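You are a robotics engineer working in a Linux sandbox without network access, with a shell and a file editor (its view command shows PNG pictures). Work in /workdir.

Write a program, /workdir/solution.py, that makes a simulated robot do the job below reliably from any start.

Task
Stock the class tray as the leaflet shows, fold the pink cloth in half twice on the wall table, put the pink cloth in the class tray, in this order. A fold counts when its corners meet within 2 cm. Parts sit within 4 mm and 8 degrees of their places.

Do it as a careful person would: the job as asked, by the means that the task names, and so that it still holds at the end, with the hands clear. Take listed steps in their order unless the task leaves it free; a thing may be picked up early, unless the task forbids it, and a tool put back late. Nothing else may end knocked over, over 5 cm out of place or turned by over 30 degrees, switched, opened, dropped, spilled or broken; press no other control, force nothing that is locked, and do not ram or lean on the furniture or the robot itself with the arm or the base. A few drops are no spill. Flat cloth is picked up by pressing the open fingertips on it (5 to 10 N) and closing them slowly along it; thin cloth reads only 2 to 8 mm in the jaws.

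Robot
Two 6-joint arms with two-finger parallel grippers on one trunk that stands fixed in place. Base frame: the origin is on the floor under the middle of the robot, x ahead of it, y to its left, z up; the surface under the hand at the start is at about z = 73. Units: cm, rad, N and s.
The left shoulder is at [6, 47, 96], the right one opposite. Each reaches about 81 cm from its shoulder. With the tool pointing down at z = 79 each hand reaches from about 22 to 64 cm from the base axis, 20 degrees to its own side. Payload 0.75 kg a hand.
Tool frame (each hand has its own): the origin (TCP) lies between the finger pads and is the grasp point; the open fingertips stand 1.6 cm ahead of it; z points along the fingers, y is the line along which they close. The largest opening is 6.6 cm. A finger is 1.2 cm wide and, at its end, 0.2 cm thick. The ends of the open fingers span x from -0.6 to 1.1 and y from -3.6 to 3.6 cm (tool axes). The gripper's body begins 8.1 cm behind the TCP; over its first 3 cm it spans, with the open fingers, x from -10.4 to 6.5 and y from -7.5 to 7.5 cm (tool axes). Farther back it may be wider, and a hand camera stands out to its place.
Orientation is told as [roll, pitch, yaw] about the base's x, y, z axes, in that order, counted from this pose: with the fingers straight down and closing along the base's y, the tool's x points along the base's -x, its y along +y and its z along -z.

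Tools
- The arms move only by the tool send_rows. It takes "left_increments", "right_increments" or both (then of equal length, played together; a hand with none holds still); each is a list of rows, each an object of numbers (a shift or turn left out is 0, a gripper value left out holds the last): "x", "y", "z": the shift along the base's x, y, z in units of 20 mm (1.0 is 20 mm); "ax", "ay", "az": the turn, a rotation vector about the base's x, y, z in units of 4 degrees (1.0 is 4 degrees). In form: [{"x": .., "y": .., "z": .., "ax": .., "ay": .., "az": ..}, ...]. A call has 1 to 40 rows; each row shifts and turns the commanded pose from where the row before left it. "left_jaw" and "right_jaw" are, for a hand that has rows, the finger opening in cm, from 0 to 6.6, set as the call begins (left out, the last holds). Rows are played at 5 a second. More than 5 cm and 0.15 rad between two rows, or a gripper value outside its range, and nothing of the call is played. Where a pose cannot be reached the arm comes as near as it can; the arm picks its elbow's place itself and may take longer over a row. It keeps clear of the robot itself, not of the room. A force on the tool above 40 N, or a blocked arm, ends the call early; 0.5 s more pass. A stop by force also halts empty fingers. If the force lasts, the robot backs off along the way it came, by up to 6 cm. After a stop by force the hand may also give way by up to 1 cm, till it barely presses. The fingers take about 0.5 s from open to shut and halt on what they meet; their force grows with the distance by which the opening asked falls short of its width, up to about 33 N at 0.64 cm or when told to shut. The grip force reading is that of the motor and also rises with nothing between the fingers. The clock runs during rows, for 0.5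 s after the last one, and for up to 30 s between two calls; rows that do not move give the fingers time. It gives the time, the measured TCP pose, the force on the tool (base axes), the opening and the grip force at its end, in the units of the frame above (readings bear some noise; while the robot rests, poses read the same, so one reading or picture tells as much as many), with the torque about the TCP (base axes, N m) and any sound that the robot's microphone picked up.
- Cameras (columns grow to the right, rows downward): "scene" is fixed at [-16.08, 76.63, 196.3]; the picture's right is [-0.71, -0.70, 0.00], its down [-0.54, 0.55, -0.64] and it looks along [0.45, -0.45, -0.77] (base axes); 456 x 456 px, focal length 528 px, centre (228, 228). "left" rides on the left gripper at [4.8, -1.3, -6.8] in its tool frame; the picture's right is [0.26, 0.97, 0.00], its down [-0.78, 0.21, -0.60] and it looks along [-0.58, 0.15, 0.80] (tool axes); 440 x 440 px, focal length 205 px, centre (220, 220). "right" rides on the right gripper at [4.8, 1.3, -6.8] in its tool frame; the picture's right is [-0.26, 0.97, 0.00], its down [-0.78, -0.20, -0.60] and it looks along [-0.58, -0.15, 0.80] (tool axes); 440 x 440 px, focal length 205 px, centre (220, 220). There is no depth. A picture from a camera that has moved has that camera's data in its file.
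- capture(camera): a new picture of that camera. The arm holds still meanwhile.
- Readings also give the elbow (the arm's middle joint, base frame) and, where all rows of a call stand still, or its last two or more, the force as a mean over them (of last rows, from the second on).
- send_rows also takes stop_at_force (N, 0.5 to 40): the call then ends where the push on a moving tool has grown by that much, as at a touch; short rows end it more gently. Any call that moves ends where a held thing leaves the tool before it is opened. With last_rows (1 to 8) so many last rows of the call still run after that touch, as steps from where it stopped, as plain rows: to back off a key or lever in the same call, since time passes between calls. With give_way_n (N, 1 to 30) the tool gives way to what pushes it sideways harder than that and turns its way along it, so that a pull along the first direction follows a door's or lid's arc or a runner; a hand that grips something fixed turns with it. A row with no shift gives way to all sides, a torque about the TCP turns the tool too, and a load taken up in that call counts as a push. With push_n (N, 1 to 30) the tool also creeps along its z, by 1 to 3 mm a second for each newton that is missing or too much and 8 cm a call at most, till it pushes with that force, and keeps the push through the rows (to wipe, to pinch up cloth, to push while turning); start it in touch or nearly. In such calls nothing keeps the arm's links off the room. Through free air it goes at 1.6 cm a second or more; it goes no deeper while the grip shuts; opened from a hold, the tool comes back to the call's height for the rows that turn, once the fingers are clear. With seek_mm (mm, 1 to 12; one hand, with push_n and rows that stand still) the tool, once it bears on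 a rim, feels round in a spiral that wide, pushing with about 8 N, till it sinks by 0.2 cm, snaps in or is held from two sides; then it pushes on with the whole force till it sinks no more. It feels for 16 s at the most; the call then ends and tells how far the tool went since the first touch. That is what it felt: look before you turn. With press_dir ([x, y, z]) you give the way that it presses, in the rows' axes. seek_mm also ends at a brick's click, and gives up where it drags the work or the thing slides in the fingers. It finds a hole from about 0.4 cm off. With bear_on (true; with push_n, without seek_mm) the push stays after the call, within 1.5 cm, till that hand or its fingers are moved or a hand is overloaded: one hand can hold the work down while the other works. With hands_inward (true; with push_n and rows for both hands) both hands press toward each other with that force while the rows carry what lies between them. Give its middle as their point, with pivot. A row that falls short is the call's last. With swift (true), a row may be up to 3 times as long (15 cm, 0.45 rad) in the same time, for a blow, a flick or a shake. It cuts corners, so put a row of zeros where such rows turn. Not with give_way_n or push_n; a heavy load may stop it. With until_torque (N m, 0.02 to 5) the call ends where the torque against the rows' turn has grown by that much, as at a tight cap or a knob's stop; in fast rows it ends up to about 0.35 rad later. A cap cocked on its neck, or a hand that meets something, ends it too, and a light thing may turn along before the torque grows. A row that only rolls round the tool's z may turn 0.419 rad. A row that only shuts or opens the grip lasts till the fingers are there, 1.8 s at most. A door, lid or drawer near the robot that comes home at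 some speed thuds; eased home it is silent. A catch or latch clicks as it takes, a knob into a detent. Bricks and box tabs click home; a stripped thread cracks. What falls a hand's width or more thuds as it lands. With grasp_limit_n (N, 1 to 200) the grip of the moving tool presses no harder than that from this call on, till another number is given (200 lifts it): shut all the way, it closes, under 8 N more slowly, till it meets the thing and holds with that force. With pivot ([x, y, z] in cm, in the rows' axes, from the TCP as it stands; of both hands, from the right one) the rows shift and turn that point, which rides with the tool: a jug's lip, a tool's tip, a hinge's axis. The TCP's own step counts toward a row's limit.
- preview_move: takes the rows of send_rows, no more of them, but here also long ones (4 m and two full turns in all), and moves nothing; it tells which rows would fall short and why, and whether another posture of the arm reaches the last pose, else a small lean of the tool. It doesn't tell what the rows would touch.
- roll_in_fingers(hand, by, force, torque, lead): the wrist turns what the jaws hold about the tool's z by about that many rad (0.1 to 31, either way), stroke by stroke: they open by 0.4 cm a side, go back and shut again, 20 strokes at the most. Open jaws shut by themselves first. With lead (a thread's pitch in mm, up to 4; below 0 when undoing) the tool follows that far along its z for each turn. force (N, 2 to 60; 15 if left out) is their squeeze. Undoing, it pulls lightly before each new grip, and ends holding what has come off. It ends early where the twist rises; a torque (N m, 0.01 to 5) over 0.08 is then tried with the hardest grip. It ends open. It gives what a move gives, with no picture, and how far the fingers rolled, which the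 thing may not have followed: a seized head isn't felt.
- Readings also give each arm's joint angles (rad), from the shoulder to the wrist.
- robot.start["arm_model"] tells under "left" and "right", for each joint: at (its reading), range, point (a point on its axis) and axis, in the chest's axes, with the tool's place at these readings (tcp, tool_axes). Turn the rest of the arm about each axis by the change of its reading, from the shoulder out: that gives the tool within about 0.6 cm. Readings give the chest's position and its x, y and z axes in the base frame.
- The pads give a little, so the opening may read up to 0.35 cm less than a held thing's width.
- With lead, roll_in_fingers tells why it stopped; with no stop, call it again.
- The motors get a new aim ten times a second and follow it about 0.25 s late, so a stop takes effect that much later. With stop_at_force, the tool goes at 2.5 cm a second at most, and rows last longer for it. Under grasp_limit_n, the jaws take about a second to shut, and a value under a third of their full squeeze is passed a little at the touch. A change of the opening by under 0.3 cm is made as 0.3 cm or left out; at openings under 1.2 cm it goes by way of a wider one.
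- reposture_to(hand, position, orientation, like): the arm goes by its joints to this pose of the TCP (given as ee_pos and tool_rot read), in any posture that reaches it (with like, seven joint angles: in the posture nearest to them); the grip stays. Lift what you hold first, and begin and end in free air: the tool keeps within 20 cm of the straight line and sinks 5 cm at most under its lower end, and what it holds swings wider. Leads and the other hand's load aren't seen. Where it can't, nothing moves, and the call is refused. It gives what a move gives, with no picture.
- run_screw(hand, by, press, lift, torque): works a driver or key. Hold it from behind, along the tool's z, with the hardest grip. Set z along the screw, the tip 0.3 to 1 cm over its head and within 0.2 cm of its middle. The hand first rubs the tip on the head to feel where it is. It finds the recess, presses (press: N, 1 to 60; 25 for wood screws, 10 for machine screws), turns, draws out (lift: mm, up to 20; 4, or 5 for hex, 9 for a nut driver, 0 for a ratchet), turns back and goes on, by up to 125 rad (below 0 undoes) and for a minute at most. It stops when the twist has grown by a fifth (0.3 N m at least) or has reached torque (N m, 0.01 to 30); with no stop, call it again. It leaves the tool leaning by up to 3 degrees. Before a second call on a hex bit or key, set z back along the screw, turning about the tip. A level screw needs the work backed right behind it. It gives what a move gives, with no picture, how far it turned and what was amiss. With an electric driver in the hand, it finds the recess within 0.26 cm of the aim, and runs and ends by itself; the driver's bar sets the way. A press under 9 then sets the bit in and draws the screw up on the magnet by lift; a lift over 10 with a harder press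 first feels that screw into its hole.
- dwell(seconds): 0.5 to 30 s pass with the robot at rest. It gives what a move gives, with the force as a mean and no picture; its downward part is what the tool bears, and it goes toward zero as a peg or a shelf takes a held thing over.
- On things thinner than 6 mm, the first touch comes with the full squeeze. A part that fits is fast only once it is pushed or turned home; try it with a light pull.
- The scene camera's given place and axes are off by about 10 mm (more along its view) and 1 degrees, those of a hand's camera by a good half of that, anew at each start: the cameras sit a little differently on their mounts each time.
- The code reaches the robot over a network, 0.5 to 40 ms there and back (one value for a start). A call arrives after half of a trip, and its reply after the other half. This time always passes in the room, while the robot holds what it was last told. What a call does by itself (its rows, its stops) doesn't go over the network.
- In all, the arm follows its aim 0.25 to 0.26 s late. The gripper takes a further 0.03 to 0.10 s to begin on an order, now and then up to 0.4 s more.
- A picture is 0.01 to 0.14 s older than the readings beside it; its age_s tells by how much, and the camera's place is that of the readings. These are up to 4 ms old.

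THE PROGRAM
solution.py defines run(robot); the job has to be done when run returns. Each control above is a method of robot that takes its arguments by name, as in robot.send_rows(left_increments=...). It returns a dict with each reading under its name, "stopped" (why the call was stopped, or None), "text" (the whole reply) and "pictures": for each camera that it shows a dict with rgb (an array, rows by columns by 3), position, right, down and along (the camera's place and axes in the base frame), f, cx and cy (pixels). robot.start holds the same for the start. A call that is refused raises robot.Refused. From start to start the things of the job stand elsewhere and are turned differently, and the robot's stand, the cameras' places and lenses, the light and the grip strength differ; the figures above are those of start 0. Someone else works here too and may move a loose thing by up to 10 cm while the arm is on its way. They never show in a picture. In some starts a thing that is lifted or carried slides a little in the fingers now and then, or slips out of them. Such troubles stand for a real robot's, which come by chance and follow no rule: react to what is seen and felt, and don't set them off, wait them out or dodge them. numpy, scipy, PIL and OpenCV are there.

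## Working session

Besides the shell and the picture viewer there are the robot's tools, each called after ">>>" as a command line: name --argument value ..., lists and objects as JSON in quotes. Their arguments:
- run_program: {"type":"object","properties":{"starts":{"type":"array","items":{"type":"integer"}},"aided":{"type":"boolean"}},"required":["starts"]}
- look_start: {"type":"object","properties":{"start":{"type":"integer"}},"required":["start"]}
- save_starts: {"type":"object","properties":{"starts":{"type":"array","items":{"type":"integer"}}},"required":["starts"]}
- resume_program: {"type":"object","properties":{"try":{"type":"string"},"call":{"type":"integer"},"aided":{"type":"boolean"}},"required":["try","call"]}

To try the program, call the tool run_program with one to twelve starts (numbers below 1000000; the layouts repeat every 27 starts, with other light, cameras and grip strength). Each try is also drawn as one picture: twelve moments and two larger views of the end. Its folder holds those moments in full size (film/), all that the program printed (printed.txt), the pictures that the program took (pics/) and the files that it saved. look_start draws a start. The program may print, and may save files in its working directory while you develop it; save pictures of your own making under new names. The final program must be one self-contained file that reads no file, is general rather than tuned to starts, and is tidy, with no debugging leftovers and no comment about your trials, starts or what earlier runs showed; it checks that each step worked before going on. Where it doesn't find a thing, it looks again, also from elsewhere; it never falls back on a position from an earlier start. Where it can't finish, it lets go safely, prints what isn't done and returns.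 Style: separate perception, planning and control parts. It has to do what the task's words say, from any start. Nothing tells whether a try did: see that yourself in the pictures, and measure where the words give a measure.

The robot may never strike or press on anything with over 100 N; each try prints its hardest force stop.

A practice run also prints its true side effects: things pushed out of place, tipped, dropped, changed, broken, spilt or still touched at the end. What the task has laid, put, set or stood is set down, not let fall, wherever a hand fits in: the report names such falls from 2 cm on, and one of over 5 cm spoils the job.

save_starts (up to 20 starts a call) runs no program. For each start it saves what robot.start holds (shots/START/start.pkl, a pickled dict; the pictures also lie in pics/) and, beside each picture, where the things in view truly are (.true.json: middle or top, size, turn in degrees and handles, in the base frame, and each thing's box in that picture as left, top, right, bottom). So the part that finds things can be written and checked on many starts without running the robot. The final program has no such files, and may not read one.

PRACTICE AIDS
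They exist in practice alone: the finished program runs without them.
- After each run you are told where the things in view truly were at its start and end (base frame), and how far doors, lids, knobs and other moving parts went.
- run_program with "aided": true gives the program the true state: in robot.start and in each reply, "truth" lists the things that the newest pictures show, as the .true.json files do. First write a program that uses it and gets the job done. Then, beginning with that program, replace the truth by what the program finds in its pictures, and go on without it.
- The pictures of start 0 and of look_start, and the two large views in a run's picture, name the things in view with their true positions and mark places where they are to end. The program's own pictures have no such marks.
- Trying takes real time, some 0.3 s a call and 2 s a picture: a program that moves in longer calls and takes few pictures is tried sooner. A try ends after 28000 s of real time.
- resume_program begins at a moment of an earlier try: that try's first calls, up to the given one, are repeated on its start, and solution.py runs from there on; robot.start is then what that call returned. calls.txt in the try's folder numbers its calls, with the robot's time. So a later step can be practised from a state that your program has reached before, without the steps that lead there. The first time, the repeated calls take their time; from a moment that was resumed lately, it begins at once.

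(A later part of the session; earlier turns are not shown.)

>>> run_program --starts '[0,1,2,4]' --aided true

```text
start 0: the program crashed; ended at 85 s after 65 calls; force stops 0; side effects: none; picture: runs/009_start0/film.png
truly, at the start (base frame, cm): class tray middle [53.4, -29.7, 76.4], turned -93.0 degrees; ribbon spool middle [43.7, 37.9, 74.5], turned 152.0 degrees; ribbon spool middle [48.1, 51.1, 74.2], turned -62.0 degrees; ribbon spool middle [45.3, 25.8, 73.9], turned 90.0 degrees; ribbon spool middle [36.4, 48.5, 74.4], turned -161.0 degrees; ribbon spool middle [73.2, 49.2, 73.9], turned -35.0 degrees; stamen tube middle [35.3, 34.2, 76.4], turned -33.0 degrees; stamen tube middle [38.0, 26.5, 73.9], turned 175.0 degrees; stamen tube middle [51.9, 33.8, 77.0], turned -110.0 degrees; stamen tube middle [72.5, 34.0, 76.4], turned -66.0 degrees; tint pot middle [57.7, 36.3, 75.7], turned -70.0 degrees; tint pot middle [59.5, 43.9, 75.7], turned 123.0 degrees; pink cloth middle [49.1, 2.8, 73.1], its own corners [[35.4, 19.5, 73.1], [35.0, -13.7, 73.1], [62.6, -13.5, 73.1], [63.2, 18.7, 73.1]], 98% lying open; wall table top [56.0, 5.0, 73.0], turned -90.0 degrees; class tray top [47.6, -29.4, 73.5], turned -93.0 degrees
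truly, at the end (base frame, cm): class tray middle [53.4, -29.7, 76.4], turned -93.0 degrees; ribbon spool middle [43.7, 37.9, 74.5], turned 152.0 degrees; ribbon spool middle [48.1, 51.1, 74.2], turned -62.0 degrees; ribbon spool middle [45.3, 25.8, 73.9], turned 90.0 degrees; ribbon spool middle [36.4, 48.5, 74.4], turned -161.0 degrees; ribbon spool middle [73.2, 49.2, 73.9], turned -35.0 degrees; stamen tube middle [35.3, 34.2, 76.4], turned -33.0 degrees; stamen tube middle [38.0, 26.5, 73.9], turned 175.0 degrees; stamen tube middle [51.9, 33.8, 77.0], turned -110.0 degrees; stamen tube middle [72.5, 34.0, 76.4], turned -66.0 degrees; tint pot middle [57.7, 36.3, 75.7], turned -70.0 degrees; tint pot middle [59.5, 43.9, 75.7], turned 123.0 degrees; pink cloth middle [46.9, -6.2, 73.8], its own corners [[37.8, 12.0, 73.1], [43.1, -17.0, 75.7], [46.0, -19.8, 76.3], [62.3, -1.3, 73.1]], 53% lying open; wall table top [56.0, 5.0, 73.0], turned -90.0 degrees; class tray top [47.6, -29.4, 73.5], turned -93.0 degrees; leaflet middle [72.6, 7.3, 87.7], turned -88.0 degrees
Traceback (most recent call last):
  File "solution.py", line 748, in run
    q=find_cloth([L.look()],skew);say('strip',q[:,:2].ravel(),norm(q-np.roll(q,1,0),axis=1))
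                                              ~^^^^^^
TypeError: 'NoneType' object is not subscriptable

start 1: the program crashed; ended at 86 s after 65 calls; force stops 0; side effects: none; picture: runs/009_start1/film.png
truly, at the start (base frame, cm): class tray middle [58.3, -30.8, 76.4], turned -88.0 degrees; ribbon spool middle [35.8, 43.5, 74.3], turned 88.0 degrees; ribbon spool middle [53.8, 51.9, 73.9], turned 106.0 degrees; ribbon spool middle [40.4, 51.0, 74.2], turned -170.0 degrees; ribbon spool middle [48.6, 32.9, 74.5], turned -166.0 degrees; ribbon spool middle [40.9, 26.0, 73.9], turned -171.0 degrees; stamen tube middle [75.9, 39.3, 76.4], turned 57.0 degrees; stamen tube middle [56.9, 26.5, 73.9], turned 169.0 degrees; stamen tube middle [60.5, 52.0, 76.4], turned 2.0 degrees; stamen tube middle [47.2, 26.2, 76.4], turned -57.0 degrees; tint pot middle [74.5, 48.4, 75.1], turned 117.0 degrees; tint pot middle [53.3, 39.5, 75.7], turned 139.0 degrees; pink cloth middle [51.6, 3.7, 73.1], its own corners [[36.9, 19.6, 73.1], [38.5, -13.7, 73.1], [66.3, -11.8, 73.4], [64.8, 20.3, 73.1]], 100% lying open; wall table top [56.0, 5.0, 73.0], turned -90.0 degrees; class tray top [52.6, -31.0, 73.5], turned -88.0 degrees; parts board middle [52.2, 39.5, 74.1], turned -90.0 degrees
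truly, at the end (base frame, cm): class tray middle [58.3, -30.8, 76.4], turned -88.0 degrees; ribbon spool middle [35.8, 43.5, 74.3], turned 88.0 degrees; ribbon spool middle [53.8, 51.9, 73.9], turned 106.0 degrees; ribbon spool middle [40.4, 51.0, 74.2], turned -170.0 degrees; ribbon spool middle [48.6, 32.9, 74.5], turned -166.0 degrees; ribbon spool middle [40.9, 26.0, 73.9], turned -171.0 degrees; stamen tube middle [75.9, 39.3, 76.4], turned 57.0 degrees; stamen tube middle [56.9, 26.5, 73.9], turned 169.0 degrees; stamen tube middle [60.5, 52.0, 76.4], turned 2.0 degrees; stamen tube middle [47.2, 26.2, 76.4], turned -57.0 degrees; tint pot middle [74.5, 48.4, 75.1], turned 117.0 degrees; tint pot middle [53.3, 39.5, 75.7], turned 139.0 degrees; pink cloth middle [44.3, 10.6, 73.8], its own corners [[39.0, 24.4, 73.1], [39.2, -7.5, 73.1], [61.2, 8.8, 73.1], [37.8, 20.3, 73.1]], 57% lying open; wall table top [56.0, 5.0, 73.0], turned -90.0 degrees; class tray top [52.6, -31.0, 73.5], turned -88.0 degrees; leaflet middle [72.0, 7.3, 87.7], turned -90.0 degrees
Traceback (most recent call last):
  File "solution.py", line 748, in run
    q=find_cloth([L.look()],skew);say('strip',q[:,:2].ravel(),norm(q-np.roll(q,1,0),axis=1))
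                                              ~^^^^^^
TypeError: 'NoneType' object is not subscriptable

start 2: the program crashed; ended at 128 s after 99 calls; force stops 0; side effects: none; picture: runs/009_start2/film.png
truly, at the start (base frame, cm): class tray middle [57.0, -24.6, 76.4], turned -87.0 degrees; ribbon spool middle [52.1, 56.9, 73.9], turned 166.0 degrees; ribbon spool middle [74.0, 44.2, 73.9], turned -91.0 degrees; ribbon spool middle [38.1, 32.3, 73.9], turned -172.0 degrees; ribbon spool middle [50.8, 49.8, 74.5], turned 129.0 degrees; ribbon spool middle [72.7, 52.5, 73.9], turned -101.0 degrees; stamen tube middle [74.0, 36.9, 76.4], turned 88.0 degrees; stamen tube middle [34.1, 54.3, 76.4], turned -94.0 degrees; stamen tube middle [52.4, 30.9, 76.4], turned -92.0 degrees; stamen tube middle [66.8, 39.8, 77.0], turned 174.0 degrees; tint pot middle [63.2, 31.4, 75.1], turned 22.0 degrees; tint pot middle [40.2, 46.0, 75.7], turned -87.0 degrees; pink cloth middle [48.8, 8.4, 73.1], its own corners [[35.8, 25.7, 73.1], [33.9, -7.5, 73.1], [61.6, -8.4, 73.1], [63.6, 23.6, 73.1]], 100% lying open; wall table top [56.0, 10.0, 73.0], turned -90.0 degrees; class tray top [51.2, -24.9, 73.5], turned -87.0 degrees
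truly, at the end (base frame, cm): class tray middle [57.0, -24.6, 76.4], turned -87.0 degrees; ribbon spool middle [52.1, 56.9, 73.9], turned 166.0 degrees; ribbon spool middle [74.0, 44.2, 73.9], turned -91.0 degrees; ribbon spool middle [38.1, 32.3, 73.9], turned -172.0 degrees; ribbon spool middle [50.8, 49.8, 74.5], turned 129.0 degrees; ribbon spool middle [72.7, 52.5, 73.9], turned -101.0 degrees; stamen tube middle [74.0, 36.9, 76.4], turned 88.0 degrees; stamen tube middle [34.1, 54.3, 76.4], turned -94.0 degrees; stamen tube middle [52.4, 30.9, 76.4], turned -92.0 degrees; stamen tube middle [66.8, 39.8, 77.0], turned 174.0 degrees; tint pot middle [63.2, 31.4, 75.1], turned 22.0 degrees; tint pot middle [40.2, 46.0, 75.7], turned -87.0 degrees; pink cloth middle [49.0, 8.0, 74.2], its own corners [[39.7, 12.0, 73.1], [40.3, 10.7, 73.1], [47.0, 8.3, 73.0], [53.0, 14.0, 73.2]], 27% lying open; wall table top [56.0, 10.0, 73.0], turned -90.0 degrees; parts board middle [52.2, 44.5, 74.1], turned -90.0 degrees; leaflet middle [73.5, 11.5, 87.7], turned -90.0 degrees
Traceback (most recent call last):
  File "solution.py", line 759, in run
    q=find_cloth([R.look()],yaw);say('square',q[:,:2].ravel(),norm(q-np.roll(q,1,0),axis=1))
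                                              ~^^^^^^
TypeError: 'NoneType' object is not subscriptable

start 4: the program crashed; ended at 130 s after 99 calls; force stops 0; side effects: none; picture: runs/009_start4/film.png
truly, at the start (base frame, cm): class tray middle [55.1, -29.8, 76.4], turned -89.0 degrees; ribbon spool middle [72.6, 33.5, 73.9], turned -86.0 degrees; ribbon spool middle [46.5, 51.0, 74.2], turned -174.0 degrees; ribbon spool middle [37.5, 48.3, 74.5], turned 25.0 degrees; ribbon spool middle [55.9, 44.5, 74.5], turned 57.0 degrees; ribbon spool middle [55.8, 30.5, 74.5], turned 140.0 degrees; stamen tube middle [56.1, 36.4, 77.0], turned -92.0 degrees; stamen tube middle [64.4, 52.2, 76.4], turned 81.0 degrees; stamen tube middle [33.4, 34.4, 76.4], turned 56.0 degrees; stamen tube middle [57.7, 52.2, 76.4], turned 152.0 degrees; tint pot middle [73.7, 43.4, 75.1], turned -152.0 degrees; tint pot middle [72.5, 52.7, 75.1], turned -40.0 degrees; pink cloth middle [48.2, 8.0, 73.1], its own corners [[34.5, 24.7, 73.1], [34.1, -8.5, 73.1], [61.8, -8.3, 73.1], [62.3, 23.9, 73.1]], 98% lying open; wall table top [56.0, 5.0, 73.0], turned -90.0 degrees; class tray top [49.4, -29.9, 73.5], turned -89.0 degrees
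truly, at the end (base frame, cm): class tray middle [55.1, -29.8, 76.4], turned -89.0 degrees; ribbon spool middle [72.6, 33.5, 73.9], turned -86.0 degrees; ribbon spool middle [46.5, 51.0, 74.2], turned -174.0 degrees; ribbon spool middle [37.5, 48.3, 74.5], turned 25.0 degrees; ribbon spool middle [55.9, 44.5, 74.5], turned 57.0 degrees; ribbon spool middle [55.8, 30.5, 74.5], turned 140.0 degrees; stamen tube middle [56.1, 36.4, 77.0], turned -92.0 degrees; stamen tube middle [64.4, 52.2, 76.4], turned 81.0 degrees; stamen tube middle [57.7, 52.2, 76.4], turned 152.0 degrees; tint pot middle [73.7, 43.4, 75.1], turned -152.0 degrees; tint pot middle [72.5, 52.7, 75.1], turned -40.0 degrees; pink cloth middle [42.8, 8.0, 74.0], its own corners [[37.1, 5.9, 73.2], [38.2, 10.9, 73.8], [41.8, -2.8, 73.1], [50.9, 22.6, 73.1]], 40% lying open; wall table top [56.0, 5.0, 73.0], turned -90.0 degrees; class tray top [49.4, -29.9, 73.5], turned -89.0 degrees; leaflet middle [72.5, 6.7, 87.7], turned -91.0 degrees; parts board middle [52.2, 39.5, 74.1], turned -90.0 degrees
Traceback (most recent call last):
  File "solution.py", line 759, in run
    q=find_cloth([R.look()],yaw);say('square',q[:,:2].ravel(),norm(q-np.roll(q,1,0),axis=1))
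                                              ~^^^^^^
TypeError: 'NoneType' object is not subscriptable
```

```bash
cd /workdir && ls && ls runs | tail -20 && cat src/a_head.py src/m_arm.py
```

```text
ba.py
base.py
build.py
em.py
em2.py
em3.py
em4.py
exp
fing.py
k0.py
kin.py
lag.py
lag2.py
ld.py
ld2.py
lib.py
mont.py
pics
runs
shots
solution.py
src
start0
t0.py
t1.py
trayfit.py
v
004_start3
004_start6
005_start0
005_start1
006_start0
006_start1
006_start2
006_start4
007_start0
007_start1
007_start2
007_start4
008_start0
008_start1
008_start2
008_start4
009_start0
009_start1
009_start2
009_start4
"""Stock the class tray as the leaflet shows, fold the pink cloth twice and lay it in the tray.

Units are cm and rad in the robot's base frame. The file has five parts: geometry, perception,
planning, control and the job itself.
"""
from collections import namedtuple
from dataclasses import dataclass, field, replace
from math import acos, atan2, ceil, cos, degrees, hypot, pi, radians, sin

import cv2
import numpy as np
from numpy.linalg import norm
from scipy.ndimage import map_coordinates
from scipy.optimize import least_squares, linear_sum_assignment
from scipy.spatial.transform import Rotation

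TABLE_Z = 73.0
UP = np.array([0.0, 0.0, 1.0])


class Trouble(Exception):
    """A step did not work."""


# ======================================================================================
# Geometry
# ======================================================================================

def rot(vector):
    return cv2.Rodrigues(np.asarray(vector, float))[0]


def rot_vector(matrix):
    return Rotation.from_matrix(matrix).as_rotvec()


def rot_y(angle):
    return np.array([[cos(angle), 0, sin(angle)], [0, 1, 0], [-sin(angle), 0, cos(angle)]])


def rot_z(angle):
    return np.array([[cos(angle), -sin(angle), 0], [sin(angle), cos(angle), 0], [0, 0, 1]])


def unit(vectors):
    return vectors / np.maximum(norm(vectors, axis=-1, keepdims=True), 1e-9)


def wrap(angle):
    return (angle + pi) % (2 * pi) - pi


def heading(angle):
    return np.array([cos(angle), sin(angle), 0.0])


def bearing(vector):
    return atan2(vector[1], vector[0])


def angle_between(a, b):
    return acos(np.clip(unit(a) @ unit(b), -1, 1))


class Pose:
    """A place p with axes R (columns). `a @ b` chains poses, `a(points)` maps points."""

    def __init__(self, p, R=np.eye(3)):
        self.p, self.R = np.array(p, float), np.array(R, float)

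    def __matmul__(self, other):
        return Pose(self(other.p), self.R @ other.R)

    def __call__(self, points):
        return np.asarray(points, float) @ self.R.T + self.p

    def local(self, points):
        return (np.asarray(points, float) - self.p) @ self.R

    def inverse(self):
        return Pose(-self.p @ self.R, self.R.T)

    def shifted(self, shift):
        return Pose(self.p + shift, self.R)

    def turned(self, vector, about=None):
        about = self.p if about is None else about
        turn = rot(vector)
        return Pose(about + turn @ (self.p - about), turn @ self.R)

    def toward(self, other, share):
        turn = rot(rot_vector(other.R @ self.R.T) * share)
        return Pose(self.p + (other.p - self.p) * share, turn @ self.R)

    def gap(self, other):
        return norm(other.p - self.p), norm(rot_vector(other.R @ self.R.T))


def tool_axes(azimuth, lean=0.0, roll=0.0):
    """Fingers down, leaning outward by `lean` toward `azimuth` and rolled about themselves."""
    return rot_z(azimuth) @ rot_y(pi - lean) @ rot_z(-roll)


class Kinematics:
    """One arm: waist, shoulder, elbow and a three-joint wrist."""

    UPPER_ARM, FOREARM, HAND = (5.955, 30.0), 30.0, 19.97
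    LOW = np.array([-3.0, -1.78, 0.06, -3.0, -1.8, -3.0])
    HIGH = np.array([3.0, 1.2, 3.07, 3.0, 2.16, 3.0])

    def __init__(self, side):
        self.sign = 1 if side == "right" else -1
        self.shoulder = np.array([6.0, -47.0 * self.sign, 96.0])

    def joints(self, q):
        """The elbow, the wrist and the tool's pose."""
        upper = rot_z(self.sign * q[0]) @ rot_y(q[1])
        lower = upper @ rot_y(q[2])
        hand = lower @ rot_z(self.sign * q[3]) @ rot_y(q[4]) @ rot_z(self.sign * q[5])
        elbow = self.shoulder + upper @ [self.UPPER_ARM[0], 0, self.UPPER_ARM[1]]
        wrist = elbow + lower[:, 2] * self.FOREARM
        return elbow, wrist, Pose(wrist + hand[:, 2] * self.HAND, hand)

    def forward(self, q):
        return self.joints(q)[2]

    def wrist_range(self, pose):
        return norm(pose.p - self.HAND * pose.R[:, 2] - self.shoulder)

    def inverse(self, pose, near=None):
        """The elbow-up joint angles of a pose; beyond reach, those of the stretched arm."""
        w = pose.p - self.HAND * pose.R[:, 2] - self.shoulder
        upper, bend = hypot(*self.UPPER_ARM), atan2(*self.UPPER_ARM)
        span = np.clip(norm(w), 5.0, upper + self.FOREARM - 1e-3)
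        inner = acos((upper ** 2 + span ** 2 - self.FOREARM ** 2) / (2 * upper * span))
        q1 = atan2(hypot(w[0], w[1]), w[2]) - inner - bend
        q2 = acos((span ** 2 - upper ** 2 - self.FOREARM ** 2) / (2 * upper * self.FOREARM)) + bend
        m = (rot_z(bearing(w)) @ rot_y(q1 + q2)).T @ pose.R
        q3, q4, q5 = atan2(m[1, 2], m[0, 2]), acos(np.clip(m[2, 2], -1, 1)), atan2(m[2, 1], -m[2, 0])
        signs = np.array([self.sign, 1, 1, self.sign, 1, self.sign])
        both = signs * wrap(np.array([[bearing(w), q1, q2, q3, q4, q5],
                                      [bearing(w), q1, q2, q3 + pi, -q4, q5 + pi]]))
        if near is None:
            return both[0]
        return both[np.argmin(norm(both - near, axis=1))]

    def reaches(self, pose, spare=1.0):
        q = self.inverse(pose)
        within = (q > self.LOW).all() and (q < self.HIGH).all()
        return within and self.wrist_range(pose) < hypot(*self.UPPER_ARM) + self.FOREARM - spare

    def weight_torques(self, q):
        """Rough torques (N m) of the arm's own weight about the shoulder and the elbow."""
        elbow, wrist, tool = self.joints(q)
        out = heading(self.sign * q[0])
        masses = ((0.7 * elbow + 0.3 * self.shoulder, 0.8), (0.35 * elbow + 0.65 * wrist, 0.73),
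                  (0.55 * wrist + 0.45 * tool.p, 0.72))
        return np.array([sum(0.0981 * m * (p - joint) @ out for p, m in masses[first:])
                         for first, joint in enumerate((self.shoulder, elbow))])


# ======================================================================================
# Control
# ======================================================================================

TOOL_DOWN = np.diag([-1.0, 1.0, -1.0])
ROW_SHIFT, ROW_TURN = 2.0, radians(4.0)


class Lag:
    """How far each soft joint trails its command, learnt while the arm works."""

    FRICTION = np.radians([0.15, 0.6, 0.3, 0.25, 0.3, 0.3])
    PER_TORQUE = np.radians([0.0, 0.06, 0.04, 0.0, 0.0, 0.0])
    SAG = np.radians([0.0, -0.13, -0.12, 0.0, 0.0, 0.0])

    def __init__(self, kinematics):
        self.kinematics = kinematics
        prior = np.stack([np.zeros(6), self.SAG, self.FRICTION, self.PER_TORQUE], 1)
        self.normal = np.tile(np.diag([0.1, 10.0, 0.5, 30.0]), (6, 1, 1))
        self.moment = np.einsum("jab,jb->ja", self.normal, prior)
        self.weights = prior

    def features(self, q, way):
        load = np.r_[0, self.kinematics.weight_torques(q), 0, 0, 0]
        return np.stack([np.ones(6), load, way, way * abs(load)], 1)

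    def expected(self, q, way):
        return (self.features(q, way) * self.weights).sum(1)

    def learn(self, q, way, lag, moved):
        x = self.features(q, way) * moved[:, None]
        self.normal += x[:, :, None] * x[:, None, :]
        self.moment += x * lag[:, None]
        self.weights = np.linalg.solve(self.normal, self.moment[..., None])[..., 0]


class Arm:
    """Moves one hand to true poses, allowing for joint friction and joint offsets."""

    def __init__(self, robot, side):
        self.robot, self.side = robot, side
        self.kinematics = Kinematics(side)
        self.camera = HandCamera(self.kinematics)
        self.lag = Lag(self.kinematics)
        self.offsets = np.zeros(6)
        self.way = np.zeros(6)
        self.q = np.array(robot.start[side + "_joint angles"])[[0, 1, 3, 4, 5, 6]]
        self.take(robot.start)
        self.aim = self.q.copy()
        self.aim_known = False

    def take(self, reply):
        turn = Rotation.from_euler("xyz", reply[self.side + "_tool_rot"]).as_matrix()
        self.read = Pose(reply[self.side + "_ee_pos"], turn @ TOOL_DOWN)
        self.q = self.kinematics.inverse(self.read, self.q)
        self.width = reply[self.side + "_width"]
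        self.force = np.array(reply[self.side + "_contact_force"])
        self.reply = reply

    @property
    def pose(self):
        return self.kinematics.forward(self.q + self.offsets)

    def angles(self, pose, near=None):
        """The joint readings at which the tool truly has this pose."""
        return self.kinematics.inverse(pose, (self.q if near is None else near) + self.offsets) - self.offsets

    def jump(self, pose):
        """Go to a pose through free air by the joints; the command is exactly known afterwards."""
        q = self.kinematics.inverse(pose) - self.offsets
        self.way = np.sign(q - self.q)
        aim = q + self.lag.expected(q, self.way)
        goal = self.kinematics.forward(aim)
        orientation = Rotation.from_matrix(goal.R @ TOOL_DOWN).as_euler("xyz")
        self.take(self.robot.reposture_to(hand=self.side, position=goal.p.tolist(), orientation=orientation.tolist(),
                                          like=np.insert(aim, 2, 0.0).tolist()))
        self.aim, self.aim_known = aim, True

    def trace(self, poses, step):
        """Joint angles along straight lines through the poses, easing out at the end."""
        here, q, angles = self.pose, self.q, []
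        for pose in poses:
            shift, turn = here.gap(pose)
            count = max(1, ceil(shift / step), ceil(turn / (0.035 * step)))
            for share in np.arange(1, count + 1) / count:
                q = self.angles(here.toward(pose, share), q)
                angles.append(q)
            here = pose
        before = angles[-2] if len(angles) > 1 else self.q
        if abs(q - before).max() > 0.02:
            angles.insert(-1, 0.25 * before + 0.75 * q)
        return angles

    def aims(self, angles):
        """Commands that lead each joint by its friction in the way that it turns."""
        aims, last = [], self.q.copy()
        for q in angles:
            turning = abs(q - last) > radians(0.1)
            self.way = np.where(turning, np.sign(q - last), self.way)
            last = np.where(turning, q, last)
            aims.append(q + self.lag.expected(q, self.way))
        return aims

    def rows(self, aims):
        rows, here = [], self.kinematics.forward(self.aim)
        for aim in aims:
            pose = self.kinematics.forward(aim)
            shift, turn = here.gap(pose)
            count = max(1, ceil(shift / 4.8), ceil(turn / 0.145))
            values = np.r_[(pose.p - here.p) / ROW_SHIFT, rot_vector(pose.R @ here.R.T) / ROW_TURN] / count
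            rows += [dict(zip(("x", "y", "z", "ax", "ay", "az"), values.tolist()))] * count
            here = pose
        self.aim = aims[-1]
        return rows

    def send(self, rows, jaw=None, **options):
        for first in range(0, len(rows), 40):
            call = {self.side + "_increments": rows[first:first + 40], **options}
            if jaw is not None:
                call[self.side + "_jaw"] = float(jaw)
            self.take(self.robot.send_rows(**call))
            if self.reply["stopped"]:
                self.guess_aim(0.0)
                return False
        return True

    def guess_aim(self, friction=1.0):
        """Reckon the command from the readings after a call has changed it by itself."""
        self.aim = self.q + friction * self.lag.expected(self.q, self.way)
        self.aim_known = False

    def move(self, *poses, step=3.0, jaw=None):
        start = self.q
        done = self.send(self.rows(self.aims(self.trace(poses, step))), jaw)
        if done and self.aim_known:
            moved = (self.q - start) * self.way > radians(1.0)
            self.lag.learn(self.q, self.way, self.aim - self.q, moved)
        return done

    def jaws(self, width, rows=2, **options):
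        self.send([{}] * rows, width, **options)
        return self.width

    def picture(self):
        return self.robot.capture(camera=self.side)["pictures"][self.side]

    def look(self):
        return self.camera.view(self.picture(), self.q, self.offsets, self.width)


def move_together(arms, paths, **options):
    """Move both hands along paths with equally many close poses."""
    rows = []
    for arm, path in zip(arms, paths):
        angles = [arm.q]
        for pose in path:
            angles.append(arm.angles(pose, angles[-1]))
        rows.append(arm.rows(arm.aims(angles[1:])))
    count = max(map(len, rows))
    rows = [r + [{}] * (count - len(r)) for r in rows]
    for first in range(0, count, 40):
        reply = arms[0].robot.send_rows(**{arm.side + "_increments": r[first:first + 40] for arm, r in zip(arms, rows)},
                                        **options)
        for arm in arms:
            arm.take(reply)
            if reply["stopped"]:
                arm.guess_aim(0.0)
        if reply["stopped"]:
            return False
    return True
```

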